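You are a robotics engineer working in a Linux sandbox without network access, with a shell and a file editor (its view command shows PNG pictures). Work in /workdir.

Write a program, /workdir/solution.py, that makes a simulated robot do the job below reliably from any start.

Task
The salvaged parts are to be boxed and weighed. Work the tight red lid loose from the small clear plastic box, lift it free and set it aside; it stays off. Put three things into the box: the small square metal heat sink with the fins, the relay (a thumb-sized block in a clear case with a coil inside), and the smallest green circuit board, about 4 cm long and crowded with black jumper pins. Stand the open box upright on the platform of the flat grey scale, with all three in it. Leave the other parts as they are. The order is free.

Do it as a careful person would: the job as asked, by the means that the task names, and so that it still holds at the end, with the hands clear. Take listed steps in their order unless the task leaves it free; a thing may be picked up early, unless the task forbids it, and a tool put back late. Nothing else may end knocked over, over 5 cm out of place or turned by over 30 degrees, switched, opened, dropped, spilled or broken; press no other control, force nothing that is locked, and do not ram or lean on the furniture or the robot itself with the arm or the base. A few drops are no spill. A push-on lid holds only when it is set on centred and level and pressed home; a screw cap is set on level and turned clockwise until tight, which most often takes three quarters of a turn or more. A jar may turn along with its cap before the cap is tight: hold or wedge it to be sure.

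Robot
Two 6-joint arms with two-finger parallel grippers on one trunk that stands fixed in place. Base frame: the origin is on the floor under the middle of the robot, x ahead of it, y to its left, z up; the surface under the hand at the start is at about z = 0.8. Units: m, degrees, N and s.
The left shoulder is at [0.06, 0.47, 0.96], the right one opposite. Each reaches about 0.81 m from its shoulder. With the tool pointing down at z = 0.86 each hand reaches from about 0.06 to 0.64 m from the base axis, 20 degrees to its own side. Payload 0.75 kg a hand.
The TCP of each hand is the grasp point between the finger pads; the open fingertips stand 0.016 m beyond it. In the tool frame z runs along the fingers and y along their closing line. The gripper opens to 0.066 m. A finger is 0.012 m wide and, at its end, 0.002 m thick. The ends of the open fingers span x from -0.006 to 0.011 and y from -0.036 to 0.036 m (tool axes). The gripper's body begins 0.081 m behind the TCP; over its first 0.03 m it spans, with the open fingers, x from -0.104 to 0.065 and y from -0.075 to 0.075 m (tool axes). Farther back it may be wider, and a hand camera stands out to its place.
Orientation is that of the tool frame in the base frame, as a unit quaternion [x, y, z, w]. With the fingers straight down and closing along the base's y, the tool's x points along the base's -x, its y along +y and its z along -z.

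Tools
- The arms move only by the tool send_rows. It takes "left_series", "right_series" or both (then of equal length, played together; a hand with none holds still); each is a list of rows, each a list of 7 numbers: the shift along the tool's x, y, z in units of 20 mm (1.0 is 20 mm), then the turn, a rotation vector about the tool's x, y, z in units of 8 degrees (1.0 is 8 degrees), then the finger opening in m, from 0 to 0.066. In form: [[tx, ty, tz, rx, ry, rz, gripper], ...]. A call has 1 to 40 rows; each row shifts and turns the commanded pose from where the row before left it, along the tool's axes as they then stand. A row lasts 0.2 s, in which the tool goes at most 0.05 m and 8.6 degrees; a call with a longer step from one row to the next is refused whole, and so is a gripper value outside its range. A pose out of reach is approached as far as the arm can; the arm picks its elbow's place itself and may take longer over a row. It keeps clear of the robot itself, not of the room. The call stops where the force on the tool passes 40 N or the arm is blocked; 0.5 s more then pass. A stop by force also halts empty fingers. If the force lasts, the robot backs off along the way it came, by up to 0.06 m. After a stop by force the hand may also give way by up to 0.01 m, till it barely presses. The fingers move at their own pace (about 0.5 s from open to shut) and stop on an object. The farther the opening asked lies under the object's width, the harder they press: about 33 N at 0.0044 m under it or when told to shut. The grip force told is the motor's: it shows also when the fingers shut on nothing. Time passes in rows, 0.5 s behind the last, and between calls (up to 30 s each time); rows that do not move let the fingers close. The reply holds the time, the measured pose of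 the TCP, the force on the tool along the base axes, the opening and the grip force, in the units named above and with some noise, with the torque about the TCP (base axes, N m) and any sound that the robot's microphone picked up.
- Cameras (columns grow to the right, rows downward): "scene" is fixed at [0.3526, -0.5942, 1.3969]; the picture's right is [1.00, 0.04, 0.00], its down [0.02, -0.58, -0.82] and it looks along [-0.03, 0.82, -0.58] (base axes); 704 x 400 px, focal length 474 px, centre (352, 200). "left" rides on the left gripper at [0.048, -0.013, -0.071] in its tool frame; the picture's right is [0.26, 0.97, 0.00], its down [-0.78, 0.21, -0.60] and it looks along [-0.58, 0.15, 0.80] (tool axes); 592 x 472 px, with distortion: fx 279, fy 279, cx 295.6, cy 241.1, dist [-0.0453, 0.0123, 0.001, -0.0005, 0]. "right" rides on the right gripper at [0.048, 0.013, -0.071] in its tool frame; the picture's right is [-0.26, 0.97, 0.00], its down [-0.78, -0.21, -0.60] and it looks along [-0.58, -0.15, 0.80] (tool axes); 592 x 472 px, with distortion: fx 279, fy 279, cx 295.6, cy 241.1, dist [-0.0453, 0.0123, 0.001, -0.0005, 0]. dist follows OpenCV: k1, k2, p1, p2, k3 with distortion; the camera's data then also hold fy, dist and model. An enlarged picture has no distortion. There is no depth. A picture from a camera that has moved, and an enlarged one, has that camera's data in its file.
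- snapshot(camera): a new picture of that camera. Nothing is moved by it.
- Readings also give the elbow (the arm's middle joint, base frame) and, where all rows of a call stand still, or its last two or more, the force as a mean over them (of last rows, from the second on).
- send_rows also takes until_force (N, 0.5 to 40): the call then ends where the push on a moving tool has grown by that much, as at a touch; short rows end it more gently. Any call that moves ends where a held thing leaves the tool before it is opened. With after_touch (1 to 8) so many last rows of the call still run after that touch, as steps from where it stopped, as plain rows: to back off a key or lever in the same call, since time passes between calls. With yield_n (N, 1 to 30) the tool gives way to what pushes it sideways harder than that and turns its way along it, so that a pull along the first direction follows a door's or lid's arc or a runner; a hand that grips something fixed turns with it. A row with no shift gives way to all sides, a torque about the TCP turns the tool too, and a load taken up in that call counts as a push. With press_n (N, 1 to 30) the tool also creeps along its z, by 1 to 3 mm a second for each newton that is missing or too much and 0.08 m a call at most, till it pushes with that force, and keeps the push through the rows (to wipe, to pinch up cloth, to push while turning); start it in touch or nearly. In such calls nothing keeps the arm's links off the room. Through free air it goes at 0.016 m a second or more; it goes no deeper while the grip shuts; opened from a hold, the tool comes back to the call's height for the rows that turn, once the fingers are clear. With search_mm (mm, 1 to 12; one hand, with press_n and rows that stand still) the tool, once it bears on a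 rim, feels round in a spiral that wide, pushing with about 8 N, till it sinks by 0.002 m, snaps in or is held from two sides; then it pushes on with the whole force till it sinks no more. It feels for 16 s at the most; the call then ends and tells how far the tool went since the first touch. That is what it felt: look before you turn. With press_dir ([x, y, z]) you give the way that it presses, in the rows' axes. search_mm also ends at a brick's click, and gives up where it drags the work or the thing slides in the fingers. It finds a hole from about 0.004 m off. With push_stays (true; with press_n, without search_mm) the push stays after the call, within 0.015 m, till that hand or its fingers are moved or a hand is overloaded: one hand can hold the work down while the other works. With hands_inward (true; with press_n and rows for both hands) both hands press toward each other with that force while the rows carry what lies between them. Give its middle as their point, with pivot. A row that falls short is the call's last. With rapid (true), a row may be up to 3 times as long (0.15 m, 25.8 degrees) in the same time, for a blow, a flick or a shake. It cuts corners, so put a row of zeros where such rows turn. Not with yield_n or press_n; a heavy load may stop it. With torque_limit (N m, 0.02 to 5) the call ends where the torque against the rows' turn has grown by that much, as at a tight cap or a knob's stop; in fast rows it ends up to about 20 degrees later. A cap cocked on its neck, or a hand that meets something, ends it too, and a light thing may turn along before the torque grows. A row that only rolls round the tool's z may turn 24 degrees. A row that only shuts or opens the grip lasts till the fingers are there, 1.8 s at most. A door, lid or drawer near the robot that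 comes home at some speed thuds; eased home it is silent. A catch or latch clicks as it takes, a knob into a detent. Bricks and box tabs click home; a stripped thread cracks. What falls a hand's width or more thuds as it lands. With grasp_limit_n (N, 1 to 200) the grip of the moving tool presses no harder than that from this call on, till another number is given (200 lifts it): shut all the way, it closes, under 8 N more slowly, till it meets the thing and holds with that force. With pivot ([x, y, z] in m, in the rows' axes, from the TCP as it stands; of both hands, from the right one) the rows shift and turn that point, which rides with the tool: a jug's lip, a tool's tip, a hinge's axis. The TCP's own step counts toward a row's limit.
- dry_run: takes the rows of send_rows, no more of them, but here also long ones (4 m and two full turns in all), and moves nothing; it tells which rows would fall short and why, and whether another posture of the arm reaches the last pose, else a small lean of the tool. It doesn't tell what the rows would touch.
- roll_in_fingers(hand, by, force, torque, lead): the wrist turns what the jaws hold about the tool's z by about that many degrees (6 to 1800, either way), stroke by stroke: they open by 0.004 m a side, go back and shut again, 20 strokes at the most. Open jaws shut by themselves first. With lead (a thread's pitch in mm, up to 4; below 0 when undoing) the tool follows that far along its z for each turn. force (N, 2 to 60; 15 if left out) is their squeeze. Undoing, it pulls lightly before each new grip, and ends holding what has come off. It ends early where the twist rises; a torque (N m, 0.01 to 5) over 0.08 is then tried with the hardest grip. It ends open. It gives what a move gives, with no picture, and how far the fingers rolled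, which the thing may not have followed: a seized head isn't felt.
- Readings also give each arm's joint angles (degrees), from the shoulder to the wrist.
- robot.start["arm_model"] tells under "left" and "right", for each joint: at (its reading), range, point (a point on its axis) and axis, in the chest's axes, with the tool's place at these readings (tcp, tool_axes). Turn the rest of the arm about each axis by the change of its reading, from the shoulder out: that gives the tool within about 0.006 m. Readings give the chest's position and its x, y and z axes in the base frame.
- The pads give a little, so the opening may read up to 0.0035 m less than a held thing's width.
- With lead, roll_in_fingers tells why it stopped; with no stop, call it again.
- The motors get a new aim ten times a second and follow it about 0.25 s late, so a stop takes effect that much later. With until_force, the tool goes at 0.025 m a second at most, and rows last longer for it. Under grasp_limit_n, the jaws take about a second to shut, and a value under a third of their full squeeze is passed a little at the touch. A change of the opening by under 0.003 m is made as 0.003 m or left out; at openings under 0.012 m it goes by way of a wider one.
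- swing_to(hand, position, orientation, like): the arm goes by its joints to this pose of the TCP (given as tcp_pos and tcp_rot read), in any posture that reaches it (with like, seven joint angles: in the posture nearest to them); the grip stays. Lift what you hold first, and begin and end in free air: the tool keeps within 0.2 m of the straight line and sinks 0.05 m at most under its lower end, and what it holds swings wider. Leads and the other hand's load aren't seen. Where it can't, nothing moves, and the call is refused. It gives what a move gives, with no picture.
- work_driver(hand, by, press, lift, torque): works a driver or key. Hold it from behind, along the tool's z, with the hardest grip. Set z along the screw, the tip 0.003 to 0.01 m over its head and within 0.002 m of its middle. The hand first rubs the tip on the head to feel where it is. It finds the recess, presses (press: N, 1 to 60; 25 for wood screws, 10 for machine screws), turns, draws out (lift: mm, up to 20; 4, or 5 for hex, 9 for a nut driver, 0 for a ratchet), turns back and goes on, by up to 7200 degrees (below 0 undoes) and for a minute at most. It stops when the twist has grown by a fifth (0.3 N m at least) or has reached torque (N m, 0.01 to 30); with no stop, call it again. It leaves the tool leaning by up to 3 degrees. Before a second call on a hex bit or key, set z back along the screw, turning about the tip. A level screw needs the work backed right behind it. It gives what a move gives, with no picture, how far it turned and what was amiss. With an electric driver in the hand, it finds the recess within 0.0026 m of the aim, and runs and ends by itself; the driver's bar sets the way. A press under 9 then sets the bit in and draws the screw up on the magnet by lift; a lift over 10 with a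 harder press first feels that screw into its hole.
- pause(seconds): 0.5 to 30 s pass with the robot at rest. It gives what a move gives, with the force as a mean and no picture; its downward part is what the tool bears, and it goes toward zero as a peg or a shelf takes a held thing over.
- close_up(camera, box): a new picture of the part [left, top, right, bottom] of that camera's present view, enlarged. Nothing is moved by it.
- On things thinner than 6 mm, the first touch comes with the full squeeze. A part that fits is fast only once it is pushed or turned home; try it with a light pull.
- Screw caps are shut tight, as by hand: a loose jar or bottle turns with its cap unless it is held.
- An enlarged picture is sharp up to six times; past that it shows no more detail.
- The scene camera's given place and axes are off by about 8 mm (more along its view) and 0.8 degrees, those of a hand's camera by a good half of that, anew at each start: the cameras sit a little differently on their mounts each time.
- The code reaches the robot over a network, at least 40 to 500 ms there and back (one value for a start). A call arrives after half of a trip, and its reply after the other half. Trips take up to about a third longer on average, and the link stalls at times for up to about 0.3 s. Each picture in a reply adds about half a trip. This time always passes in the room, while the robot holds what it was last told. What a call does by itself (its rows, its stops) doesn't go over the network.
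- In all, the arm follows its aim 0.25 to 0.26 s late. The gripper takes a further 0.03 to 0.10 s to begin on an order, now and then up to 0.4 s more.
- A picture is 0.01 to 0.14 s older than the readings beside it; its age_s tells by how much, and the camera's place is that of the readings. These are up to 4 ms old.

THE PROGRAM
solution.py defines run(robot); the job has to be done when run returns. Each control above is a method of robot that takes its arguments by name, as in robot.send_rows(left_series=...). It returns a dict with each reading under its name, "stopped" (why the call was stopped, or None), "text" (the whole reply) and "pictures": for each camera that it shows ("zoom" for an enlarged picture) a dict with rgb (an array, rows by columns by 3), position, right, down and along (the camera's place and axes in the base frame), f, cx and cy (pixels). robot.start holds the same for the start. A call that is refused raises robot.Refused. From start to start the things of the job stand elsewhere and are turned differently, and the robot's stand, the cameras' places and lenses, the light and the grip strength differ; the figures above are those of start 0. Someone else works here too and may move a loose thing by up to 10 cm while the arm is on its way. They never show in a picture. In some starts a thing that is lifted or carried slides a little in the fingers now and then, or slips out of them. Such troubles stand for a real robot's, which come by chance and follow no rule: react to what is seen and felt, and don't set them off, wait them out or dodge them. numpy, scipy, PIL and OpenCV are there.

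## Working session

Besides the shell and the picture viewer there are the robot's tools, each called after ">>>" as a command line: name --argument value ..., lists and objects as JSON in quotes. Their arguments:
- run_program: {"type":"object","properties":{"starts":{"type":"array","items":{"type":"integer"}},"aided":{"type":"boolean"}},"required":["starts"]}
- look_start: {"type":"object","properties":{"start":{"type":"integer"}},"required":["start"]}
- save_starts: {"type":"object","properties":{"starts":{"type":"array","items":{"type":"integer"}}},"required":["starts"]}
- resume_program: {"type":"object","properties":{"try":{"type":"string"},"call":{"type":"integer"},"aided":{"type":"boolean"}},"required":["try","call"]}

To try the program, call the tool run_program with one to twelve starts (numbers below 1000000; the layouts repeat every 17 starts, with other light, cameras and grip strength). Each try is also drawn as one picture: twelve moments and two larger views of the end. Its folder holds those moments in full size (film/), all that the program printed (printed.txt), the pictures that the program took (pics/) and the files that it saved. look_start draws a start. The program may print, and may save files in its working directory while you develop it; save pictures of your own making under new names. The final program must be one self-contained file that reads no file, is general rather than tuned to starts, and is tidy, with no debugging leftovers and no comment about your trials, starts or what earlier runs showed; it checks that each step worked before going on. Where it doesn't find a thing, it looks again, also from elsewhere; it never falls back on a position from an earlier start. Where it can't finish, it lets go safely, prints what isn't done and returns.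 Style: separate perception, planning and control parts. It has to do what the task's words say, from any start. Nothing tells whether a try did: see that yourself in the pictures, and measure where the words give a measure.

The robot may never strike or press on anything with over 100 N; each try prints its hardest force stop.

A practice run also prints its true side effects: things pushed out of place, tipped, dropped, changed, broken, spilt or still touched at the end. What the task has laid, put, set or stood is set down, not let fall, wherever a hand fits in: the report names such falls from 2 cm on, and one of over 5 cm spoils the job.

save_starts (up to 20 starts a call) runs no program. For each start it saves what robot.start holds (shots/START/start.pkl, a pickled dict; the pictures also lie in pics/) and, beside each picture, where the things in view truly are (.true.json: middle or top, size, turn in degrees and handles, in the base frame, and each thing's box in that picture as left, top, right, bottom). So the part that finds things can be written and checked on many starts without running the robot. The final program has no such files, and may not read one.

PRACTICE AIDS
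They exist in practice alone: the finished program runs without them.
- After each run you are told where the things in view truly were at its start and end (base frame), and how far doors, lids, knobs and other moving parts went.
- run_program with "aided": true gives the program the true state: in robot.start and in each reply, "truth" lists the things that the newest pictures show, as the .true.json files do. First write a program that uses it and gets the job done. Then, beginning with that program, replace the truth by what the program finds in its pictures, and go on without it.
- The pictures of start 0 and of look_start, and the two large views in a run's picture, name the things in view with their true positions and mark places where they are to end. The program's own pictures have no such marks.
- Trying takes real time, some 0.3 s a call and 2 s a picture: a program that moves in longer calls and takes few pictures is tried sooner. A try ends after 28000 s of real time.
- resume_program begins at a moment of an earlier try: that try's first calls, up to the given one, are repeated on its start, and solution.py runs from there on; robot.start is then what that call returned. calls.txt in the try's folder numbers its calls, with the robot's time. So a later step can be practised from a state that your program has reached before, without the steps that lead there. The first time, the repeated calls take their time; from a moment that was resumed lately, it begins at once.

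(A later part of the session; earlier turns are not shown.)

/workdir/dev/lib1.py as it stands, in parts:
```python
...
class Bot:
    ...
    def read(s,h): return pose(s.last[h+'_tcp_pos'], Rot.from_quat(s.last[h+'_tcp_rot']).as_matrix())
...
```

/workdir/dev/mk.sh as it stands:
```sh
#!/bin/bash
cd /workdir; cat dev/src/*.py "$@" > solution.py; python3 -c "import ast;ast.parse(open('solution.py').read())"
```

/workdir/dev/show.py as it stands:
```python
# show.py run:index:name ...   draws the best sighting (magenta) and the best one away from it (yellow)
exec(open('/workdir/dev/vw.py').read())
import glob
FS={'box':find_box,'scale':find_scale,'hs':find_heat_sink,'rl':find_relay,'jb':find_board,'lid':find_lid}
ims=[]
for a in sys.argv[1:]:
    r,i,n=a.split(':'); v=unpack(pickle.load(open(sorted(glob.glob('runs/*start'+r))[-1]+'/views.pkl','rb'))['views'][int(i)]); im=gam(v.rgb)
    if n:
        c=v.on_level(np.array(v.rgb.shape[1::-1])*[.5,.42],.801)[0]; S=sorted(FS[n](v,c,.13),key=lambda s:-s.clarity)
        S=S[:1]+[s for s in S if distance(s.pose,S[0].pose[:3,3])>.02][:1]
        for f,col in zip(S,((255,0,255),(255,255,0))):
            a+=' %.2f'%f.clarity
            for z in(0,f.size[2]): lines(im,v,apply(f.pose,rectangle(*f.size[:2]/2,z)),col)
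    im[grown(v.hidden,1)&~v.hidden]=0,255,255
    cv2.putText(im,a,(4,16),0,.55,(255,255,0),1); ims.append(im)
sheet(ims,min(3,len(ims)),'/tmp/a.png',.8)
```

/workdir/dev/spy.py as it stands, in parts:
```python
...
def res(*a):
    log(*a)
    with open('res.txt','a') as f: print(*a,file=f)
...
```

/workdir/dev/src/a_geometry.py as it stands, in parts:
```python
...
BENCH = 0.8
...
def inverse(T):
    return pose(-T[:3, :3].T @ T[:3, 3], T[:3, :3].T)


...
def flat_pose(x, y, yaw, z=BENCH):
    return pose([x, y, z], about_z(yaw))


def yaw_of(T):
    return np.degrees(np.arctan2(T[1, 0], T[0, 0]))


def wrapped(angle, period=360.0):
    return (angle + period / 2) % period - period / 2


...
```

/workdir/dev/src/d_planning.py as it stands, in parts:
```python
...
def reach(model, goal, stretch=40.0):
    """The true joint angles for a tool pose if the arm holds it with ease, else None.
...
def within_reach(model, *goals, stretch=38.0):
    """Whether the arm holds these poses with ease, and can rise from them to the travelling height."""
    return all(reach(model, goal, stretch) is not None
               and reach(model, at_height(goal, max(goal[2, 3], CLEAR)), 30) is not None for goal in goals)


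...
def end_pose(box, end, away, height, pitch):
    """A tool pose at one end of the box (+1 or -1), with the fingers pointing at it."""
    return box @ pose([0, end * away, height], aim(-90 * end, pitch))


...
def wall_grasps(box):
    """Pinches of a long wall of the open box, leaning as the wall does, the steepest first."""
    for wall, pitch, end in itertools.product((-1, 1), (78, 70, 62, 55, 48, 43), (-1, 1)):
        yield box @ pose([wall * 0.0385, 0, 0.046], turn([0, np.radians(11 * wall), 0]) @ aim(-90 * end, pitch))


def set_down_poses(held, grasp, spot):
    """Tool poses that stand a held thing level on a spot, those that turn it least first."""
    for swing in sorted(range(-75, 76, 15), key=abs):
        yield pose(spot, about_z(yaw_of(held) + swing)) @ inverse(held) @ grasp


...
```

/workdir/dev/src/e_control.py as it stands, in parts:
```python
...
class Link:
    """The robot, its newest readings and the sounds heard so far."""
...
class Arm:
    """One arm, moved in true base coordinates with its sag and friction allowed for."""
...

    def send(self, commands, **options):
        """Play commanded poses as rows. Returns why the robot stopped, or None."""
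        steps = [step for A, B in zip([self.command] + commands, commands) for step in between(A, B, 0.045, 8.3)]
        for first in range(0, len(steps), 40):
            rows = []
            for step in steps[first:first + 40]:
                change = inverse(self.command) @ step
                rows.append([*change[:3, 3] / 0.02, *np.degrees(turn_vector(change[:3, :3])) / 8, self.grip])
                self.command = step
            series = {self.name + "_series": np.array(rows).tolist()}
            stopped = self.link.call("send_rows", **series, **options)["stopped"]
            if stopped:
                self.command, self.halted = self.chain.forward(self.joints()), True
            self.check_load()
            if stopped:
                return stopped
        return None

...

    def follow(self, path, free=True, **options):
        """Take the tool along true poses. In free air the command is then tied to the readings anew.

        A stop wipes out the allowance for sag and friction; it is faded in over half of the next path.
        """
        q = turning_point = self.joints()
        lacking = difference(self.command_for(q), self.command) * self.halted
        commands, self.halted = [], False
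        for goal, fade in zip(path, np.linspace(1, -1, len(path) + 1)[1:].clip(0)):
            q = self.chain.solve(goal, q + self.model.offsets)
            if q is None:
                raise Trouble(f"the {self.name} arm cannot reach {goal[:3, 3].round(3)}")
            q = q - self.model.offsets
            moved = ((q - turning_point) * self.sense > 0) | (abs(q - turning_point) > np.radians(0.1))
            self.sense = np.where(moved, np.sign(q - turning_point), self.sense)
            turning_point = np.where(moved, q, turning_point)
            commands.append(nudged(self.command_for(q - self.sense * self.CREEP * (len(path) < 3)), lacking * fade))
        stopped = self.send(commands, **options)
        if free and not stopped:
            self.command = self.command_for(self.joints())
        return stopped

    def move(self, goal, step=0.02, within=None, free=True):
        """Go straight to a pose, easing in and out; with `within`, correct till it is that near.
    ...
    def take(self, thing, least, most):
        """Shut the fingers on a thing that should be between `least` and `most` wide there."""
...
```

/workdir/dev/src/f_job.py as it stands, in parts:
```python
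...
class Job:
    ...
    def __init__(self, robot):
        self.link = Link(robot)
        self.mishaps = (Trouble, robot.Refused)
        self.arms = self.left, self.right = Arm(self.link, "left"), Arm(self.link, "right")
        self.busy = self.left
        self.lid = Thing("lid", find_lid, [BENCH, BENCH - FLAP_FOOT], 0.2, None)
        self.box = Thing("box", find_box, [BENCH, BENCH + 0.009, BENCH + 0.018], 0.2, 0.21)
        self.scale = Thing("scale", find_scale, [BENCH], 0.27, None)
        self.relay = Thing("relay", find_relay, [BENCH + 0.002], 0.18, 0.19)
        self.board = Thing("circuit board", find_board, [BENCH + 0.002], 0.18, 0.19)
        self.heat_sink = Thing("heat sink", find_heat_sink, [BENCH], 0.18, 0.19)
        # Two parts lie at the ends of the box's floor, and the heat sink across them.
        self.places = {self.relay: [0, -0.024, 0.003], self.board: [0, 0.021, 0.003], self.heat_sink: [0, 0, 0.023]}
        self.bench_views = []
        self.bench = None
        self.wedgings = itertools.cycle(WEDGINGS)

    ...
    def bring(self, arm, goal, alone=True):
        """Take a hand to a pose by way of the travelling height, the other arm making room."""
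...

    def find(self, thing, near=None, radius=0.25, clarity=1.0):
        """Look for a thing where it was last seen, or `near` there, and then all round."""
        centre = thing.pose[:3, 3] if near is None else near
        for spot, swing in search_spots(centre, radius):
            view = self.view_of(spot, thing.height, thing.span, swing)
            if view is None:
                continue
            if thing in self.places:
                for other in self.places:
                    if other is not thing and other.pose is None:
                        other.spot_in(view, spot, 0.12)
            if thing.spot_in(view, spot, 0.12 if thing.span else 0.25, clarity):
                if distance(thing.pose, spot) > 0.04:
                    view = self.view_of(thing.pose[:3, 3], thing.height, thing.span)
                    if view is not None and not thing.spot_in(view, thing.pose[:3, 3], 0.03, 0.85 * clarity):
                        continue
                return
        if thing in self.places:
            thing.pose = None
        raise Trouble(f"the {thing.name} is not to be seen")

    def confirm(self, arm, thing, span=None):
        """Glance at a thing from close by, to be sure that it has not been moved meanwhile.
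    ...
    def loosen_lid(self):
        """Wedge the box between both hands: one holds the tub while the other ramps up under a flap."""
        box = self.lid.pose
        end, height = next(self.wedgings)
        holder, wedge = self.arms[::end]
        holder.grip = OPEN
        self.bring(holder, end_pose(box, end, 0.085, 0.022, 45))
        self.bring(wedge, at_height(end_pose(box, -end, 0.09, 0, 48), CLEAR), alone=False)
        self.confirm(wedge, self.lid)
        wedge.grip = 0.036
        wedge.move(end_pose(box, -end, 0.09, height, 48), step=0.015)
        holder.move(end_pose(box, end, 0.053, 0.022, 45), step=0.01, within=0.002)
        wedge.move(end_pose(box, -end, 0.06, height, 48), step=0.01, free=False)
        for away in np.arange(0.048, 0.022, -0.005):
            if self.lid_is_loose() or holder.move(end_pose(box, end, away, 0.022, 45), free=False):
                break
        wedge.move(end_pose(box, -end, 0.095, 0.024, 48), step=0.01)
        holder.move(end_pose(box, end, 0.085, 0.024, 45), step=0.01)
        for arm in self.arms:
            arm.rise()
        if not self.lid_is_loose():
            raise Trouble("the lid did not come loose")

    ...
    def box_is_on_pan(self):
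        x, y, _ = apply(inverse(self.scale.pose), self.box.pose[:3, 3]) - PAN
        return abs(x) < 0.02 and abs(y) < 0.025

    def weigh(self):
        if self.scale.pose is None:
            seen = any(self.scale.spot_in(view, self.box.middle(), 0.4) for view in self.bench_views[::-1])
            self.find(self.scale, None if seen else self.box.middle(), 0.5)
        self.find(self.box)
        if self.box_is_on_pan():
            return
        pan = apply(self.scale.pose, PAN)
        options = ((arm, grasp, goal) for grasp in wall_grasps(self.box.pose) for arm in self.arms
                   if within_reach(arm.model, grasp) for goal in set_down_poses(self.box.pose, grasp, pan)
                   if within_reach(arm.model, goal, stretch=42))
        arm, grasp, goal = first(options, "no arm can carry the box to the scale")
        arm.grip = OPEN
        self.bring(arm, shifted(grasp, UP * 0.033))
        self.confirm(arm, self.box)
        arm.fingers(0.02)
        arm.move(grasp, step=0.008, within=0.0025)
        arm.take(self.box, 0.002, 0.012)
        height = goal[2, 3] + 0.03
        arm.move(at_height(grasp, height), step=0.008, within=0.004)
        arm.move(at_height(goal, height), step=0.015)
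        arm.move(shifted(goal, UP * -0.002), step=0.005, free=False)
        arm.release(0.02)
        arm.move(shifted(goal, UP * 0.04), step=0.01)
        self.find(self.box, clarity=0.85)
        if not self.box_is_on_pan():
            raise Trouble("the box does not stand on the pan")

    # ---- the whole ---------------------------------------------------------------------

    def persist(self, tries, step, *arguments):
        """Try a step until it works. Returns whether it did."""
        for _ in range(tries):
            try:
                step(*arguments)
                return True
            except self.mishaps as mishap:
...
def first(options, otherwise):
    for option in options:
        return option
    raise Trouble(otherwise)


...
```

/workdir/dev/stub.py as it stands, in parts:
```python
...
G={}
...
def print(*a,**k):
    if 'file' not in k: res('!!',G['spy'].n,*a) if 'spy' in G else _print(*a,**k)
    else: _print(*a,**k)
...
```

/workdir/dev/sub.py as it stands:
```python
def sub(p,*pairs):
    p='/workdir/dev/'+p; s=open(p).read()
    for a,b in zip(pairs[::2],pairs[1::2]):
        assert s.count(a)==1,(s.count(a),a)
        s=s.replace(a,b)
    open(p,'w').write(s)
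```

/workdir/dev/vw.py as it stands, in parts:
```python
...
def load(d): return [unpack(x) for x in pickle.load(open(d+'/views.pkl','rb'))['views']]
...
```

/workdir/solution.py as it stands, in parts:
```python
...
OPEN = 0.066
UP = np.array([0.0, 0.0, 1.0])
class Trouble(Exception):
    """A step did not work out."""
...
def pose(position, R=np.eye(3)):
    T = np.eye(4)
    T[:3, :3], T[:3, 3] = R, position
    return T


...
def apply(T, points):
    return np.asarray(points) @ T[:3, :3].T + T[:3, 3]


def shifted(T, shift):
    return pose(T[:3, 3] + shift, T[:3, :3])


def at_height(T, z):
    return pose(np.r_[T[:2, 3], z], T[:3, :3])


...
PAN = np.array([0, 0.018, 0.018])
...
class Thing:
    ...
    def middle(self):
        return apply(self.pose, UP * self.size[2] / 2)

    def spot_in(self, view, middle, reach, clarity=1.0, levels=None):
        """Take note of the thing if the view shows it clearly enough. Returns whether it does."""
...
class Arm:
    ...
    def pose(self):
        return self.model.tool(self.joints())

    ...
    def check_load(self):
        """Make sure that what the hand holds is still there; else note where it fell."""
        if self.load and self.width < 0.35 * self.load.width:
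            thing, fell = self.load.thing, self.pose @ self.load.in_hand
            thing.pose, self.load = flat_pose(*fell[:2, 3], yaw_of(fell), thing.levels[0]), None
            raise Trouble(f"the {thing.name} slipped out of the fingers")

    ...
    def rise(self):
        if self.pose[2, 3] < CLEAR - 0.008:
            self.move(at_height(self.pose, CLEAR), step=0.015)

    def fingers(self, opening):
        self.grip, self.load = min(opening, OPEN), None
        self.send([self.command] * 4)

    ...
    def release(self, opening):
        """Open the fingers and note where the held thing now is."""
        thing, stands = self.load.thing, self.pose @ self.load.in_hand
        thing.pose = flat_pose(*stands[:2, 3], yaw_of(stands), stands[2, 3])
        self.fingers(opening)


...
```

```bash
cd /workdir && python3 - <<'E'
exec(open('dev/sub.py').read())
sub('src/e_control.py','def send(self, commands, **options):','def send(self, commands):','**series, **options)','**series)','def follow(self, path, free=True, **options):','def follow(self, path, free=True):','self.send(commands, **options)','self.send(commands)')
E
dev/mk.sh dev/spy.py dev/stub.py
cat > dev/e27.py <<'E'
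exec(open('/workdir/dev/vw.py').read())
class R: start=pickle.load(open('shots/0/start.pkl','rb'))
link=Link(R); arms=[Arm(link,'left'),Arm(link,'right')]
for x,y in itertools.product((.42,.47),(-.02,.03,.08,.13)):
  for dx,dy,yaw in((0,0,0),):
    box=flat_pose(x+dx,y+dy,yaw); pan=np.array([x-.022,y-.23,.818]); o='%.2f %.2f '%(x,y)
    for i,g in enumerate(wall_grasps(box)):
        for arm in arms:
            q=reach(arm.model,g,30)
            if q is None: continue
            best=[]
            for goal in set_down_poses(box,g,pan):
                r=reach(arm.model,goal,30)
                if r is not None: best.append((round(wrapped(yaw_of(goal@inverse(g)@box)-yaw)),min(np.degrees(q[2]),np.degrees(r[2])),min(np.degrees(q[4]),np.degrees(r[4]))))
            b=[b for b in best if b[1]>=48][:1]
            if b: o+=' %s%s p%d s%d e%.0f w%.0f|'%(arm.name[0].upper(),'n' if i<12 else 'f',(78,70,62,55,48,43)[i//2%6],*b[0])
    print(o)
E
python3 dev/e27.py; python3 dev/show.py 230:45:box
```

```text
0.42 -0.02  Rn p78 s0 e79 w34| Rn p78 s0 e49 w55| Rn p70 s0 e86 w30| Rn p62 s0 e92 w29| Rn p55 s0 e96 w24| Rn p48 s0 e100 w23| Rn p43 s0 e102 w25| Rf p62 s0 e54 w62| Rf p55 s0 e62 w60| Rf p48 s0 e68 w55| Rf p43 s0 e72 w53|
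0.42 0.03  Rn p78 s0 e63 w35| Rn p70 s0 e72 w29| Rn p62 s0 e79 w27| Rn p55 s0 e85 w27| Rn p48 s0 e89 w23| Rn p43 s0 e92 w23| Rf p48 s0 e54 w57| Rf p43 s0 e59 w54|
0.42 0.08  Rn p70 s0 e54 w30| Rn p62 s0 e64 w26| Rn p55 s0 e71 w25| Rn p48 s0 e76 w25| Ln p48 s0 e57 w25| Rn p43 s0 e80 w23| Ln p43 s0 e62 w26| Lf p48 s45 e55 w30| Lf p43 s30 e55 w27|
0.42 0.13  Ln p70 s0 e49 w30| Ln p62 s0 e61 w25| Rn p55 s0 e52 w23| Ln p55 s0 e68 w25| Rn p48 s0 e60 w25| Ln p48 s0 e74 w26| Rn p43 s0 e64 w26| Ln p43 s0 e78 w22| Lf p70 s60 e48 w57| Lf p62 s45 e56 w46| Lf p55 s30 e57 w41| Lf p48 s15 e54 w43| Lf p43 s15 e61 w37|
0.47 -0.02  Rn p78 s0 e68 w37| Rn p70 s0 e75 w34| Rn p62 s0 e82 w34| Rn p55 s0 e86 w30| Rn p48 s0 e90 w28| Rn p43 s0 e92 w29| Rf p48 s0 e49 w64| Rf p43 s0 e54 w60|
0.47 0.03  Rn p78 s0 e49 w39| Rn p70 s0 e60 w34| Rn p62 s0 e68 w31| Rn p55 s0 e74 w33| Rn p48 s0 e79 w29| Rn p43 s0 e82 w28|
0.47 0.08  Rn p62 s0 e50 w31| Rn p55 s0 e59 w30| Rn p48 s0 e65 w32| Rn p43 s0 e68 w29| Ln p43 s0 e48 w32| Lf p43 s60 e49 w31|
0.47 0.13  Ln p55 s0 e56 w30| Ln p48 s0 e63 w32| Rn p43 s0 e50 w33| Ln p43 s0 e67 w29| Lf p55 s45 e51 w41| Lf p48 s30 e52 w37| Lf p43 s30 e59 w29|
```

View /tmp/a.png

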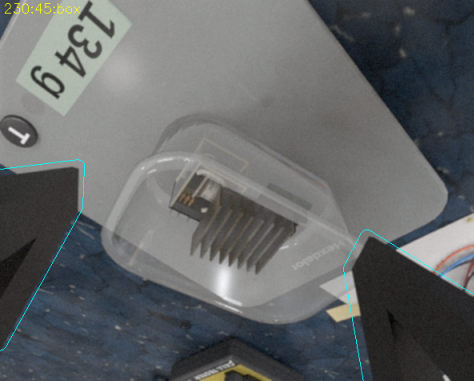

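```bash
cd /workdir && python3 - <<'E'
exec(open('dev/sub.py').read())
sub('src/f_job.py',
'find_box, [BENCH, BENCH + 0.009, BENCH + 0.018], 0.2, 0.21)','find_box, [BENCH], 0.2, 0.21)',
'''        options = ((arm, grasp, goal) for grasp in wall_grasps(self.box.pose) for arm in self.arms
                   if within_reach(arm.model, grasp) for goal in set_down_poses(self.box.pose, grasp, pan)
                   if within_reach(arm.model, goal, stretch=42))
''','''        options = ((arm, grasp, goal) for stretch in (48, 38) for grasp in wall_grasps(self.box.pose)
                   for arm in self.arms if within_reach(arm.model, grasp, stretch=stretch)
                   for goal in set_down_poses(self.box.pose, grasp, pan)
                   if within_reach(arm.model, goal, stretch=stretch))
''',
'''        arm.take(self.box, 0.002, 0.012)
''','''        arm.take(self.box, 0.002, 0.012)
        self.box.levels = np.linspace(BENCH, pan[2], 3)
''',
'''        self.find(self.box, clarity=0.85)
''','''        self.find(self.box, clarity=0.85, levels=[pan[2]])
''',
'def find(self, thing, near=None, radius=0.25, clarity=1.0):','def find(self, thing, near=None, radius=0.25, clarity=1.0, levels=None):',
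'0.12 if thing.span else 0.25, clarity):','0.12 if thing.span else 0.25, clarity, levels):',
'0.03, 0.85 * clarity):','0.03, 0.85 * clarity, levels):',
'self.box.levels = np.linspace(BENCH, pan[2], 3)','self.box.levels = [BENCH, (BENCH + pan[2]) / 2, pan[2]]',
'''        holder.move(end_pose(box, end, 0.053, 0.022, 45), step=0.01, within=0.002)
        wedge.move(end_pose(box, -end, 0.06, height, 48), step=0.01, free=False)
''','''        holder.move(end_pose(box, end, 0.053, 0.022, 45), step=0.01, within=0.002)
        wedge.move(end_pose(box, -end, 0.06, height, 48), step=0.01, free=False)
''')
E
dev/mk.sh dev/spy.py dev/stub.py
```

```text
(no output)
```

>>> run_program --starts '[225,215,234,230,236,237,238,239]' --aided true

```text
start 225: the program ran to its end; ended at 323 s after 154 calls; force stops 0; side effects: none; picture: runs/040_start225/film.png
truly, at the start (base frame, m): parts box middle [0.42, 0.08, 0.826], turned -90.0 degrees; heat sink middle [0.374, 0.247, 0.807], turned -154.0 degrees; jumper board middle [0.571, 0.187, 0.811], turned -93.0 degrees; clear relay middle [0.598, 0.092, 0.812], turned -83.0 degrees; parts scale pan top [0.398, -0.15, 0.818], turned -90.0 degrees; lid middle [0.42, 0.08, 0.851], turned -90.0 degrees; parts scale middle [0.38, -0.15, 0.809], turned -90.0 degrees; parts scale tare button middle [0.294, -0.205, 0.819], slid to -0.0 (shut 0.0, open 0.002); 20-pin memory chip marked 006 middle [0.554, 0.051, 0.805], turned -102.0 degrees; tin signal modulator middle [0.578, -0.043, 0.813], turned -98.0 degrees; 20-pin memory chip marked 005 middle [0.564, 0.05, 0.805], turned -112.0 degrees; red wire middle [0.581, -0.067, 0.803]; orange wire middle [0.589, -0.066, 0.805]; edge connector adapter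 middle [0.55, 0.102, 0.804], turned -95.0 degrees; 16-pin memory chip middle [0.578, 0.046, 0.805], turned -98.0 degrees; blue wire middle [0.59, -0.081, 0.804]
truly, at the end (base frame, m): parts box middle [0.396, -0.15, 0.844], turned -92.0 degrees; heat sink middle [0.399, -0.144, 0.849], turned -83.0 degrees; jumper board middle [0.394, -0.13, 0.832], turned -1.0 degrees; clear relay middle [0.393, -0.175, 0.832], turned -93.0 degrees; parts scale pan top [0.398, -0.15, 0.818], turned -90.0 degrees; lid middle [0.33, 0.348, 0.818], turned -139.0 degrees; cell contact slider middle [0.55, -0.309, 0.839], slid to 0.0 (shut 0.0, open 0.007); parts scale tare button middle [0.294, -0.205, 0.819], slid to -0.0 (shut 0.0, open 0.002); cell tester load key middle [0.568, -0.359, 0.828], slid to -0.0 (shut 0.0, open 0.002); aa battery middle [0.56, -0.427, 0.807], turned 0.0 degrees; aa battery middle [0.56, -0.455, 0.807], turned 0.0 degrees; aa battery middle [0.56, -0.483, 0.807], turned 0.0 degrees; cell tester middle [0.58, -0.335, 0.821], turned -90.0 degrees; chip tester middle [0.595, 0.52, 0.828], turned -90.0 degrees; parts scale middle [0.38, -0.15, 0.809], turned -90.0 degrees; board with two cracked joints middle [0.58, -0.585, 0.805], turned -86.0 degrees
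truly, parts that move: parts scale tare button slides from 0 (shut) to 2 (open) mm: -0 at the start, -0 to -0 on the way, -0 at the end; cell contact slider slides from 0 (shut) to 7 (open) mm: 0 at the start, 0 to 0 on the way, 0 at the end; cell tester load key slides from 0 (shut) to 2 (open) mm: -0 at the start, -0 to -0 on the way, -0 at the end; chip tester power switch slides from 0 (shut) to 12 (open) mm: 0 at the start, 0 to 0 on the way, 0 at the end; test socket lid turns from 0 (shut) to 105 (open) degrees: -0 at the start, -0 to -0 on the way, -0 at the end; chip tester test key slides from 0 (shut) to 2 (open) mm: -0 at the start, -0 to -0 on the way, -0 at the end

start 215: the program ran to its end; ended at 314 s after 161 calls; force stops 0; side effects: none; picture: runs/040_start215/film.png
truly, at the start (base frame, m): parts box middle [0.47, 0.13, 0.826], turned -90.0 degrees; heat sink middle [0.444, 0.362, 0.807], turned 55.0 degrees; jumper board middle [0.599, 0.253, 0.811], turned 120.0 degrees; clear relay middle [0.648, 0.142, 0.812], turned -83.0 degrees; parts scale pan top [0.448, -0.1, 0.818], turned -90.0 degrees; parts scale tare button middle [0.344, -0.155, 0.819], slid to -0.0 (shut 0.0, open 0.002); parts scale middle [0.43, -0.1, 0.809], turned -90.0 degrees; lid middle [0.47, 0.13, 0.851], turned -90.0 degrees; edge connector adapter middle [0.6, 0.152, 0.804], turned -95.0 degrees; 20-pin memory chip marked 006 middle [0.604, 0.101, 0.805], turned -102.0 degrees; tin signal modulator middle [0.628, 0.007, 0.813], turned -98.0 degrees; red wire middle [0.631, -0.017, 0.803]; 20-pin memory chip marked 005 middle [0.614, 0.1, 0.805], turned -112.0 degrees; orange wire middle [0.639, -0.016, 0.805]; blue wire middle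 [0.64, -0.031, 0.804]; 16-pin memory chip middle [0.628, 0.096, 0.805], turned -98.0 degrees
truly, at the end (base frame, m): parts box middle [0.445, -0.1, 0.844], turned -93.0 degrees; heat sink middle [0.447, -0.101, 0.849], turned 89.0 degrees; jumper board middle [0.442, -0.08, 0.832], turned 179.0 degrees; clear relay middle [0.441, -0.124, 0.832], turned -94.0 degrees; parts scale pan top [0.448, -0.1, 0.818], turned -90.0 degrees; lid middle [0.337, 0.234, 0.818], turned -94.0 degrees; parts scale tare button middle [0.344, -0.155, 0.819], slid to -0.0 (shut 0.0, open 0.002); chip tester power switch middle [0.617, 0.544, 0.845], slid to 0.0 (shut 0.0, open 0.012); aa battery middle [0.61, -0.433, 0.807], turned 0.0 degrees; aa battery middle [0.61, -0.405, 0.807], turned 0.0 degrees; aa battery middle [0.61, -0.377, 0.807], turned 0.0 degrees; cell contact slider middle [0.6, -0.259, 0.839], slid to 0.0 (shut 0.0, open 0.007); cell tester load key middle [0.618, -0.309, 0.828], slid to -0.0 (shut 0.0, open 0.002); chip tester test key middle [0.618, 0.612, 0.84], slid to -0.0 (shut 0.0, open 0.002); cell tester middle [0.63, -0.285, 0.821], turned -90.0 degrees; board with two cracked joints middle [0.63, -0.535, 0.805], turned -86.0 degrees
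truly, parts that move: parts scale tare button slides from 0 (shut) to 2 (open) mm: -0 at the start, -0 to -0 on the way, -0 at the end; cell contact slider slides from 0 (shut) to 7 (open) mm: 0 at the start, 0 to 0 on the way, 0 at the end; chip tester power switch slides from 0 (shut) to 12 (open) mm: 0 at the start, 0 to 0 on the way, 0 at the end; chip tester test key slides from 0 (shut) to 2 (open) mm: -0 at the start, -0 to -0 on the way, -0 at the end; test socket lid turns from 0 (shut) to 105 (open) degrees: -0 at the start, -0 to -0 on the way, -0 at the end; cell tester load key slides from 0 (shut) to 2 (open) mm: -0 at the start, -0 to -0 on the way, -0 at the end

start 234: the program ran to its end; ended at 388 s after 161 calls; force stops 3, the hardest at 40 N; side effects: none; picture: runs/040_start234/film.png
truly, at the start (base frame, m): parts box middle [0.42, 0.08, 0.826], turned -90.0 degrees; heat sink middle [0.421, 0.323, 0.807], turned 51.0 degrees; jumper board middle [0.56, 0.223, 0.811], turned 60.0 degrees; clear relay middle [0.598, 0.092, 0.812], turned -83.0 degrees; parts scale pan top [0.398, -0.15, 0.818], turned -90.0 degrees; parts scale middle [0.38, -0.15, 0.809], turned -90.0 degrees; parts scale tare button middle [0.294, -0.205, 0.819], slid to -0.0 (shut 0.0, open 0.002); lid middle [0.42, 0.08, 0.851], turned -90.0 degrees; tin signal modulator middle [0.578, -0.043, 0.813], turned -98.0 degrees; red wire middle [0.581, -0.067, 0.803]; orange wire middle [0.589, -0.066, 0.805]; blue wire middle [0.59, -0.081, 0.804]; 20-pin memory chip marked 006 middle [0.554, 0.051, 0.805], turned -102.0 degrees; black wire middle [0.601, -0.072, 0.807]; black wire middle [0.602, -0.084, 0.808]; 20-pin memory chip marked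 005 middle [0.564, 0.05, 0.805], turned -112.0 degrees
truly, at the end (base frame, m): parts box middle [0.396, -0.153, 0.844], turned -92.0 degrees; heat sink middle [0.396, -0.152, 0.849], turned 89.0 degrees; jumper board middle [0.394, -0.135, 0.832], turned -2.0 degrees; clear relay middle [0.396, -0.179, 0.832], turned -89.0 degrees; parts scale pan top [0.398, -0.15, 0.818], turned -90.0 degrees; lid middle [0.297, 0.218, 0.818], turned -93.0 degrees; parts scale tare button middle [0.294, -0.205, 0.819], slid to -0.0 (shut 0.0, open 0.002); cell contact slider middle [0.55, -0.309, 0.839], slid to 0.0 (shut 0.0, open 0.007); cell tester load key middle [0.568, -0.359, 0.828], slid to -0.0 (shut 0.0, open 0.002); aa battery middle [0.56, -0.427, 0.807], turned 0.0 degrees; aa battery middle [0.56, -0.455, 0.807], turned 0.0 degrees; aa battery middle [0.56, -0.483, 0.807], turned 0.0 degrees; cell tester middle [0.58, -0.335, 0.821], turned -90.0 degrees; parts scale middle [0.38, -0.15, 0.809], turned -90.0 degrees; board with two cracked joints middle [0.58, -0.585, 0.805], turned -86.0 degrees; solder reel middle [0.545, -0.685, 0.812], turned -82.0 degrees
truly, parts that move: parts scale tare button slides from 0 (shut) to 2 (open) mm: -0 at the start, -0 to -0 on the way, -0 at the end; cell contact slider slides from 0 (shut) to 7 (open) mm: 0 at the start, 0 to 0 on the way, 0 at the end; cell tester load key slides from 0 (shut) to 2 (open) mm: -0 at the start, -0 to -0 on the way, -0 at the end; chip tester power switch slides from 0 (shut) to 12 (open) mm: 0 at the start, 0 to 0 on the way, 0 at the end; test socket lid turns from 0 (shut) to 105 (open) degrees: -0 at the start, -0 to -0 on the way, -0 at the end; chip tester test key slides from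 0 (shut) to 2 (open) mm: -0 at the start, -0 to -0 on the way, -0 at the end

start 230: the program ran to its end; ended at 301 s after 149 calls; force stops 0; side effects: none; picture: runs/040_start230/film.png
truly, at the start (base frame, m): parts box middle [0.42, 0.13, 0.826], turned -90.0 degrees; heat sink middle [0.343, 0.358, 0.807], turned -147.0 degrees; jumper board middle [0.552, 0.216, 0.811], turned 103.0 degrees; clear relay middle [0.598, 0.142, 0.812], turned -83.0 degrees; parts scale pan top [0.398, -0.1, 0.818], turned -90.0 degrees; parts scale middle [0.38, -0.1, 0.809], turned -90.0 degrees; lid middle [0.42, 0.13, 0.851], turned -90.0 degrees; parts scale tare button middle [0.294, -0.155, 0.819], slid to -0.0 (shut 0.0, open 0.002); chip tester power switch middle [0.567, 0.544, 0.845], slid to 0.0 (shut 0.0, open 0.012); chip tester test key middle [0.568, 0.612, 0.84], slid to -0.0 (shut 0.0, open 0.002); chip tester middle [0.595, 0.57, 0.828], turned -90.0 degrees; test socket lid middle [0.613, 0.606, 0.853], turned to -0.0 degrees (shut 0.0, open 105.0); tin signal modulator middle [0.578, 0.007, 0.813], turned -98.0 degrees; 20-pin memory chip marked 006 middle [0.554, 0.1, 0.805], turned -102.0 degrees; red wire middle [0.581, -0.017, 0.803]; 20-pin memory chip marked 005 middle [0.564, 0.099, 0.805], turned -112.0 degrees
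truly, at the end (base frame, m): parts box middle [0.395, -0.1, 0.844], turned -88.0 degrees; heat sink middle [0.397, -0.101, 0.849], turned -91.0 degrees; jumper board middle [0.393, -0.082, 0.832], turned -179.0 degrees; clear relay middle [0.399, -0.127, 0.832], turned -83.0 degrees; parts scale pan top [0.398, -0.1, 0.818], turned -90.0 degrees; lid middle [0.374, 0.485, 0.818], turned -124.0 degrees; chip tester power switch middle [0.567, 0.544, 0.845], slid to 0.0 (shut 0.0, open 0.012); aa battery middle [0.56, -0.433, 0.807], turned 0.0 degrees; aa battery middle [0.56, -0.405, 0.807], turned 0.0 degrees; aa battery middle [0.56, -0.377, 0.807], turned 0.0 degrees; cell contact slider middle [0.55, -0.259, 0.839], slid to 0.0 (shut 0.0, open 0.007); cell tester load key middle [0.568, -0.309, 0.828], slid to -0.0 (shut 0.0, open 0.002); parts scale tare button middle [0.294, -0.155, 0.819], slid to -0.0 (shut 0.0, open 0.002); chip tester test key middle [0.568, 0.612, 0.84], slid to -0.0 (shut 0.0, open 0.002); chip tester middle [0.595, 0.57, 0.828], turned -90.0 degrees; cell tester middle [0.58, -0.285, 0.821], turned -90.0 degrees
truly, parts that move: parts scale tare button slides from 0 (shut) to 2 (open) mm: -0 at the start, -0 to -0 on the way, -0 at the end; chip tester power switch slides from 0 (shut) to 12 (open) mm: 0 at the start, 0 to 0 on the way, 0 at the end; chip tester test key slides from 0 (shut) to 2 (open) mm: -0 at the start, -0 to -0 on the way, -0 at the end; test socket lid turns from 0 (shut) to 105 (open) degrees: -0 at the start, -0 to -0 on the way, -0 at the end; cell contact slider slides from 0 (shut) to 7 (open) mm: 0 at the start, 0 to 0 on the way, 0 at the end; cell tester load key slides from 0 (shut) to 2 (open) mm: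 -0 at the start, -0 to -0 on the way, -0 at the end; coil voltage dial turns from 0 (shut) to 240 (open) degrees: 0 at the start, 0 to 0 on the way, 0 at the end

start 236: the program ran to its end; ended at 367 s after 155 calls; force stops 0; side effects: none; picture: runs/040_start236/film.png
truly, at the start (base frame, m): parts box middle [0.47, 0.08, 0.826], turned -90.0 degrees; heat sink middle [0.457, 0.337, 0.807], turned -13.0 degrees; jumper board middle [0.616, 0.184, 0.811], turned 103.0 degrees; clear relay middle [0.648, 0.092, 0.812], turned -83.0 degrees; parts scale pan top [0.448, -0.15, 0.818], turned -90.0 degrees; lid middle [0.47, 0.08, 0.851], turned -90.0 degrees; parts scale tare button middle [0.344, -0.205, 0.819], slid to -0.0 (shut 0.0, open 0.002); parts scale middle [0.43, -0.15, 0.809], turned -90.0 degrees; edge connector adapter middle [0.6, 0.102, 0.804], turned -95.0 degrees; printer port bracket middle [0.677, 0.178, 0.813], turned -82.0 degrees; chip tester power switch middle [0.617, 0.494, 0.845], slid to 0.0 (shut 0.0, open 0.012); 20-pin memory chip marked 006 middle [0.604, 0.051, 0.805], turned -102.0 degrees; 20-pin memory chip marked 005 middle [0.614, 0.05, 0.805], turned -112.0 degrees; 16-pin memory chip middle [0.628, 0.046, 0.805], turned -98.0 degrees; ribbon cable middle [0.719, 0.164, 0.818], its own corners [[0.683, 0.199, 0.807], [0.69, 0.166, 0.806], [0.792, 0.112, 0.804], [0.804, 0.144, 0.805]], 73% lying open; nylon plug middle [0.668, 0.045, 0.808], turned -66.0 degrees
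truly, at the end (base frame, m): parts box middle [0.444, -0.152, 0.844], turned -90.0 degrees; heat sink middle [0.449, -0.154, 0.849], turned 1.0 degrees; jumper board middle [0.441, -0.13, 0.832], turned -180.0 degrees; clear relay middle [0.445, -0.18, 0.832], turned -98.0 degrees; parts scale pan top [0.448, -0.15, 0.818], turned -90.0 degrees; lid middle [0.377, 0.234, 0.818], turned -76.0 degrees; parts scale tare button middle [0.344, -0.205, 0.819], slid to -0.0 (shut 0.0, open 0.002); cell contact slider middle [0.6, -0.309, 0.839], slid to 0.0 (shut 0.0, open 0.007); chip tester power switch middle [0.617, 0.494, 0.845], slid to 0.0 (shut 0.0, open 0.012); cell tester load key middle [0.618, -0.359, 0.828], slid to -0.0 (shut 0.0, open 0.002); aa battery middle [0.61, -0.427, 0.807], turned 0.0 degrees; aa battery middle [0.61, -0.455, 0.807], turned 0.0 degrees; parts scale middle [0.43, -0.15, 0.809], turned -90.0 degrees; aa battery middle [0.61, -0.483, 0.807], turned 0.0 degrees; cell tester middle [0.63, -0.335, 0.821], turned -90.0 degrees; chip tester middle [0.645, 0.52, 0.828], turned -90.0 degrees
truly, parts that move: parts scale tare button slides from 0 (shut) to 2 (open) mm: -0 at the start, -0 to -0 on the way, -0 at the end; chip tester power switch slides from 0 (shut) to 12 (open) mm: 0 at the start, 0 to 0 on the way, 0 at the end; cell contact slider slides from 0 (shut) to 7 (open) mm: 0 at the start, 0 to 0 on the way, 0 at the end; cell tester load key slides from 0 (shut) to 2 (open) mm: -0 at the start, -0 to -0 on the way, -0 at the end; chip tester test key slides from 0 (shut) to 2 (open) mm: -0 at the start, -0 to -0 on the way, -0 at the end; test socket lid turns from 0 (shut) to 105 (open) degrees: -0 at the start, -0 to -0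 on the way, -0 at the end

start 237: the program ran to its end; ended at 326 s after 164 calls; force stops 0; side effects: none; picture: runs/040_start237/film.png
truly, at the start (base frame, m): parts box middle [0.42, 0.08, 0.826], turned -90.0 degrees; heat sink middle [0.406, 0.277, 0.807], turned -99.0 degrees; jumper board middle [0.555, 0.197, 0.811], turned 22.0 degrees; clear relay middle [0.598, 0.092, 0.812], turned -83.0 degrees; parts scale pan top [0.398, -0.15, 0.818], turned -90.0 degrees; lid middle [0.42, 0.08, 0.851], turned -90.0 degrees; parts scale middle [0.38, -0.15, 0.809], turned -90.0 degrees; parts scale tare button middle [0.294, -0.205, 0.819], slid to -0.0 (shut 0.0, open 0.002); edge connector adapter middle [0.55, 0.102, 0.804], turned -95.0 degrees; 20-pin memory chip marked 006 middle [0.554, 0.051, 0.805], turned -102.0 degrees; 20-pin memory chip marked 005 middle [0.564, 0.05, 0.805], turned -112.0 degrees; printer port bracket middle [0.627, 0.178, 0.813], turned -82.0 degrees; 16-pin memory chip middle [0.578, 0.046, 0.805], turned -98.0 degrees; tin signal modulator middle [0.578, -0.043, 0.813], turned -98.0 degrees; red wire middle [0.581, -0.067, 0.803]; orange wire middle [0.589, -0.066, 0.805]
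truly, at the end (base frame, m): parts box middle [0.396, -0.153, 0.844], turned -91.0 degrees; heat sink middle [0.397, -0.153, 0.849], turned -88.0 degrees; jumper board middle [0.391, -0.135, 0.832], turned 0.0 degrees; clear relay middle [0.395, -0.179, 0.832], turned -91.0 degrees; parts scale pan top [0.398, -0.15, 0.818], turned -90.0 degrees; lid middle [0.296, 0.228, 0.818], turned -91.0 degrees; parts scale tare button middle [0.294, -0.205, 0.819], slid to -0.0 (shut 0.0, open 0.002); cell contact slider middle [0.55, -0.309, 0.839], slid to 0.0 (shut 0.0, open 0.007); cell tester load key middle [0.568, -0.359, 0.828], slid to -0.0 (shut 0.0, open 0.002); aa battery middle [0.56, -0.427, 0.807], turned 0.0 degrees; aa battery middle [0.56, -0.455, 0.807], turned 0.0 degrees; aa battery middle [0.56, -0.483, 0.807], turned 0.0 degrees; cell tester middle [0.58, -0.335, 0.821], turned -90.0 degrees; parts scale middle [0.38, -0.15, 0.809], turned -90.0 degrees; board with two cracked joints middle [0.58, -0.585, 0.805], turned -86.0 degrees; solder reel middle [0.545, -0.685, 0.812], turned -82.0 degrees
truly, parts that move: parts scale tare button slides from 0 (shut) to 2 (open) mm: -0 at the start, -0 to -0 on the way, -0 at the end; cell contact slider slides from 0 (shut) to 7 (open) mm: 0 at the start, 0 to 0 on the way, 0 at the end; cell tester load key slides from 0 (shut) to 2 (open) mm: -0 at the start, -0 to -0 on the way, -0 at the end; chip tester power switch slides from 0 (shut) to 12 (open) mm: 0 at the start, 0 to 0 on the way, 0 at the end; test socket lid turns from 0 (shut) to 105 (open) degrees: -0 at the start, -0 to -0 on the way, -0 at the end; chip tester test key slides from 0 (shut) to 2 (open) mm: -0 at the start, -0 to -0 on the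 way, -0 at the end

start 238: the program ran to its end; ended at 354 s after 159 calls; force stops 0; side effects: none; picture: runs/040_start238/film.png
truly, at the start (base frame, m): parts box middle [0.42, 0.13, 0.826], turned -90.0 degrees; heat sink middle [0.467, 0.363, 0.807], turned 131.0 degrees; jumper board middle [0.552, 0.258, 0.811], turned 176.0 degrees; clear relay middle [0.598, 0.142, 0.812], turned -83.0 degrees; parts scale pan top [0.398, -0.1, 0.818], turned -90.0 degrees; parts scale tare button middle [0.294, -0.155, 0.819], slid to -0.0 (shut 0.0, open 0.002); parts scale middle [0.38, -0.1, 0.809], turned -90.0 degrees; lid middle [0.42, 0.13, 0.851], turned -90.0 degrees; tin signal modulator middle [0.578, 0.007, 0.813], turned -98.0 degrees; red wire middle [0.581, -0.017, 0.803]; 20-pin memory chip marked 006 middle [0.554, 0.1, 0.805], turned -102.0 degrees; orange wire middle [0.589, -0.016, 0.805]; blue wire middle [0.59, -0.031, 0.804]; 20-pin memory chip marked 005 middle [0.564, 0.099, 0.805], turned -112.0 degrees; black wire middle [0.601, -0.022, 0.807]; black wire middle [0.602, -0.034, 0.808]
truly, at the end (base frame, m): parts box middle [0.398, -0.098, 0.844], turned -166.0 degrees; heat sink middle [0.401, -0.099, 0.849], turned 109.0 degrees; jumper board middle [0.416, -0.092, 0.832], turned 107.0 degrees; clear relay middle [0.376, -0.108, 0.832], turned -164.0 degrees; parts scale pan top [0.398, -0.1, 0.818], turned -90.0 degrees; lid middle [0.307, 0.26, 0.818], turned -123.0 degrees; aa battery middle [0.56, -0.433, 0.807], turned 0.0 degrees; aa battery middle [0.56, -0.405, 0.807], turned 0.0 degrees; aa battery middle [0.56, -0.377, 0.807], turned 0.0 degrees; cell contact slider middle [0.55, -0.259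, 0.839], slid to 0.0 (shut 0.0, open 0.007); parts scale tare button middle [0.294, -0.155, 0.819], slid to -0.0 (shut 0.0, open 0.002); chip tester test key middle [0.568, 0.612, 0.84], slid to -0.0 (shut 0.0, open 0.002); cell tester middle [0.58, -0.285, 0.821], turned -90.0 degrees; board with two cracked joints middle [0.58, -0.535, 0.805], turned -86.0 degrees; chip tester middle [0.595, 0.57, 0.828], turned -90.0 degrees; solder reel middle [0.545, -0.635, 0.812], turned -82.0 degrees
truly, parts that move: parts scale tare button slides from 0 (shut) to 2 (open) mm: -0 at the start, -0 to -0 on the way, -0 at the end; cell contact slider slides from 0 (shut) to 7 (open) mm: 0 at the start, 0 to 0 on the way, 0 at the end; chip tester power switch slides from 0 (shut) to 12 (open) mm: 0 at the start, 0 to 0 on the way, 0 at the end; test socket lid turns from 0 (shut) to 105 (open) degrees: -0 at the start, -0 to -0 on the way, -0 at the end; cell tester load key slides from 0 (shut) to 2 (open) mm: -0 at the start, -0 to -0 on the way, -0 at the end; chip tester test key slides from 0 (shut) to 2 (open) mm: -0 at the start, -0 to -0 on the way, -0 at the end

start 239: the program ran to its end; ended at 373 s after 167 calls; force stops 0; side effects: none; picture: runs/040_start239/film.png
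truly, at the start (base frame, m): parts box middle [0.42, 0.03, 0.826], turned -90.0 degrees; heat sink middle [0.489, 0.22, 0.807], turned 37.0 degrees; jumper board middle [0.573, 0.151, 0.811], turned -113.0 degrees; clear relay middle [0.598, 0.042, 0.812], turned -83.0 degrees; parts scale pan top [0.398, -0.2, 0.818], turned -90.0 degrees; lid middle [0.42, 0.03, 0.851], turned -90.0 degrees; parts scale middle [0.38, -0.2, 0.809], turned -90.0 degrees; parts scale tare button middle [0.294, -0.255, 0.819], slid to -0.0 (shut 0.0, open 0.002); edge connector adapter middle [0.55, 0.052, 0.804], turned -95.0 degrees; 20-pin memory chip marked 006 middle [0.554, 0.001, 0.805], turned -102.0 degrees; 20-pin memory chip marked 005 middle [0.564, 0.0, 0.805], turned -112.0 degrees; printer port bracket middle [0.627, 0.128, 0.813], turned -82.0 degrees; 16-pin memory chip middle [0.578, -0.004, 0.805], turned -98.0 degrees; tin signal modulator middle [0.578, -0.093, 0.813], turned -98.0 degrees; red wire middle [0.581, -0.117, 0.803]; orange wire middle [0.589, -0.116, 0.805]
truly, at the end (base frame, m): parts box middle [0.396, -0.203, 0.844], turned -98.0 degrees; heat sink middle [0.399, -0.201, 0.849], turned 87.0 degrees; jumper board middle [0.397, -0.186, 0.832], turned -91.0 degrees; clear relay middle [0.393, -0.23, 0.832], turned -95.0 degrees; parts scale pan top [0.398, -0.2, 0.818], turned -90.0 degrees; parts scale tare button middle [0.294, -0.255, 0.819], slid to -0.0 (shut 0.0, open 0.002); cell contact slider middle [0.55, -0.359, 0.839], slid to 0.0 (shut 0.0, open 0.007); cell tester load key middle [0.568, -0.409, 0.828], slid to -0.0 (shut 0.0, open 0.002); parts scale middle [0.38, -0.2, 0.809], turned -90.0 degrees; aa battery middle [0.56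, -0.477, 0.807], turned 0.0 degrees; aa battery middle [0.56, -0.505, 0.807], turned 0.0 degrees; cell tester middle [0.58, -0.385, 0.821], turned -90.0 degrees; aa battery middle [0.56, -0.533, 0.807], turned 0.0 degrees; lid middle [0.313, 0.152, 0.818], turned -124.0 degrees; test socket lid middle [0.613, 0.506, 0.853], turned to -0.0 degrees (shut 0.0, open 105.0); chip tester middle [0.595, 0.47, 0.828], turned -90.0 degrees
truly, parts that move: parts scale tare button slides from 0 (shut) to 2 (open) mm: -0 at the start, -0 to -0 on the way, -0 at the end; test socket lid turns from 0 (shut) to 105 (open) degrees: -0 at the start, -0 to -0 on the way, -0 at the end; cell contact slider slides from 0 (shut) to 7 (open) mm: 0 at the start, 0 to 0 on the way, 0 at the end; cell tester load key slides from 0 (shut) to 2 (open) mm: -0 at the start, -0 to -0 on the way, -0 at the end; chip tester power switch slides from 0 (shut) to 12 (open) mm: 0 at the start, 0 to 0 on the way, 0 at the end; chip tester test key slides from 0 (shut) to 2 (open) mm: -0 at the start, -0 to -0 on the way, -0 at the end
```

```bash
cd /workdir && python3 dev/sum.py 'runs/040*' | cut -c1-400; grep -A1 "stopped in" runs/040_start234/log.txt | sed -E 's/ +/ /g' | cut -c1-120; grep -A3 "stopped in" runs/040_start234/log.txt | tail -2 | cut -c1-150
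```

```text
040_start215 heat E0.83 relayE1.06 scaleE1.01 {'weigh': 4} v35 heat sink DOUBT 0.52 best 0.54 d[-4.6 89.2] | 118 heat sink seems to have been moved.
040_start225 boxE1.09 heat E0.97  
040_start230 heat E0.88 {'weigh': 4} fall lid 15
040_start234 heat E0.82 {'lower_into_box:circuit board': 4} fall lid 16 | stop@83 | stop@92 | stop@94
040_start236 heat E1.05 relayT0.83  
040_start237 boxE1.02 circuE1.06 heat E0.89 {'lower_into_box:circuit board': 5} v35 heat sink DOUBT 0.43 best 0.97 d[26.9 58.5] | 118 heat sink seems to have been moved.
040_start238 boxE1.09 heat E0.91 {'lower_into_box:relay': 6, 'lower_into_box:circuit board': 5} err v16 heat sink -2.,7.4 | v35 heat sink DOUBT 0.44 best 0.57 d[18.3 91.6] | 119 heat sink seems to have been moved.
040_start239 heat E0.88 relayT0.75  err v16 heat sink 31.4,-154.8
83 t216 L n5 p[590.2 94.3 884. ] pitch62 F[-19 17 -5] w65.7/0 q[ 42 57 34 -21 70 51] stopped in row 4 (left hand): the f
 err [-0.3 -2.5 31.2 -0.1 0.3 -0.3]
--
92 t232 L n7 p[592.9 95.4 851.6] pitch61 F[ 2 -2 6] w25.1/33 q[ 42 57 42 -23 62 55] rl[599 91 831 y-83 t2] stopped in ro
 err [ 0.5 -0.8 -48.4 -0.7 -0.8 -0.2]
--
94 t236 L n8 p[586.1 93.6 900.2] pitch62 F[-25 23 -4] w25.1/33 q[ 42 55 36 -21 70 51] rl[592 90 880 y-83 t1] stopped in 
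 err [163.9 37.8 0.2 -0.2 -11.9 10.3]
95 t238    L n7 p[427.2  55.6 904.5] pitch73 F[ 16 -20  -2] w25.1/32 q[ 53  35  69 -14  64  54]  rl[428 53 882 y-93 t11] 
      err [ 5.  -0.3  4.5 -0.5 -1.2  0.2]
```

```bash
cd /workdir && python3 - <<'E'
exec(open('dev/sub.py').read())
s=open('dev/src/f_job.py').read()
a=s.index('    def weigh(self):'); b=s.index('    # ---- the whole')
s=s[:a]+'''    def carry_box_to(self, pan):
        """Pinch a wall of the box, carry it level and stand it on the pan."""
        options = ((arm, grasp, goal) for stretch in (48, 38) for grasp in wall_grasps(self.box.pose)
                   for arm in self.arms if within_reach(arm.model, grasp, stretch=stretch)
                   for goal in set_down_poses(self.box.pose, grasp, pan)
                   if within_reach(arm.model, goal, stretch=stretch))
        arm, grasp, goal = first(options, "no arm can carry the box to the scale")
        arm.grip = OPEN
        self.bring(arm, shifted(grasp, UP * 0.033))
        self.confirm(arm, self.box)
        arm.fingers(0.02)
        arm.move(grasp, step=0.008, within=0.0025)
        arm.take(self.box, 0.002, 0.012)
        self.box.levels = [BENCH, (BENCH + pan[2]) / 2, pan[2]]
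        height = goal[2, 3] + 0.03
        arm.move(at_height(grasp, height), step=0.008, within=0.004)
        arm.move(at_height(goal, height), step=0.015)
        arm.move(shifted(goal, UP * -0.002), step=0.005, free=False)
        arm.release(0.02)
        arm.move(shifted(goal, UP * 0.04), step=0.01)

    def weigh(self):
        if self.scale.pose is None:
            seen = any(self.scale.spot_in(view, self.box.middle(), 0.4) for view in self.bench_views[::-1])
            self.find(self.scale, None if seen else self.box.middle(), 0.5)
        elif self.scale.doubted_at is not None:
            self.find(self.scale)
        self.find(self.box)
        if not self.box_is_on_pan():
            pan = apply(self.scale.pose, PAN)
            self.carry_box_to(pan)
            self.find(self.box, clarity=0.85, levels=[pan[2]])
        self.confirm(self.busy, self.scale)
        if not self.box_is_on_pan():
            raise Trouble("the box does not stand on the pan")

'''+s[b:]
open('dev/src/f_job.py','w').write(s)
E
cat > dev/inject.py <<'E'

# fault injection: layout (heat sink place) -> (thing, leg, share)
INJ=exec_table=TABLE
_f2=Arm.follow; _take=Arm.take
def _take2(s,thing,*a):
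    _take(s,thing,*a); G['from']=s.pose[:3,3].copy()
Arm.take=_take2
def _inj_follow(s,path,free=True):
    if 'inj' not in G:
        t=[t for t in G['spy'].start['truth'] if t['name']=='heat sink']
        G['inj']=INJ.get(int(round(t[0]['centre'][0]*1000))) if t else None; res('INJ',G['inj'])
    j=G['inj']
    if j and s.load and s.load.thing.name==j[0]:
        flat=np.linalg.norm((path[-1][:3,3]-s.pose[:3,3])[:2])>0.04
        if flat==(j[1]=='carry'):
            d=[np.linalg.norm(p[:3,3]-s.pose[:3,3]) for p in path]; k=min(len(path),1+int(np.searchsorted(d,j[2]*d[-1]-1e-9)))
            G['inj']=None; _f2(s,path[:k],False); load=s.load; res('INJECT',G['spy'].n,j)
            s.fingers(s.width+0.014); s.fingers(0.0); s.load=load
            if j[0]=='box': 
                s.load=None; s.fingers(0.02); s.rise(); s.fingers(0.0); s.load=load
            s.check_load()
            if k==len(path): return None
            path=path[k:]
    return _f2(s,path,free)
Arm.follow=_inj_follow
E
cat > dev/mkinj.sh <<'E'
#!/bin/bash
cd /workdir; sed "s/INJ=exec_table=TABLE/INJ=$1/" dev/inject.py > /tmp/inject.py; dev/mk.sh dev/spy.py dev/stub.py /tmp/inject.py
E
chmod +x dev/mkinj.sh; dev/mkinj.sh "{374:('lid','lift',1),444:('lid','carry',.35),343:('lid','carry',.25),405:('box','lift',1),401:('box','carry',.55),421:('relay','carry',.45),382:('circuit board','carry',.65),457:('heat sink','carry',.75)}"; tail -25 solution.py | head -5
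```

```text
# fault injection: layout (heat sink place) -> (thing, leg, share)
INJ={374:('lid','lift',1),444:('lid','carry',.35),343:('lid','carry',.25),405:('box','lift',1),401:('box','carry',.55),421:('relay','carry',.45),382:('circuit board','carry',.65),457:('heat sink','carry',.75)}
_f2=Arm.follow; _take=Arm.take
def _take2(s,thing,*a):
```

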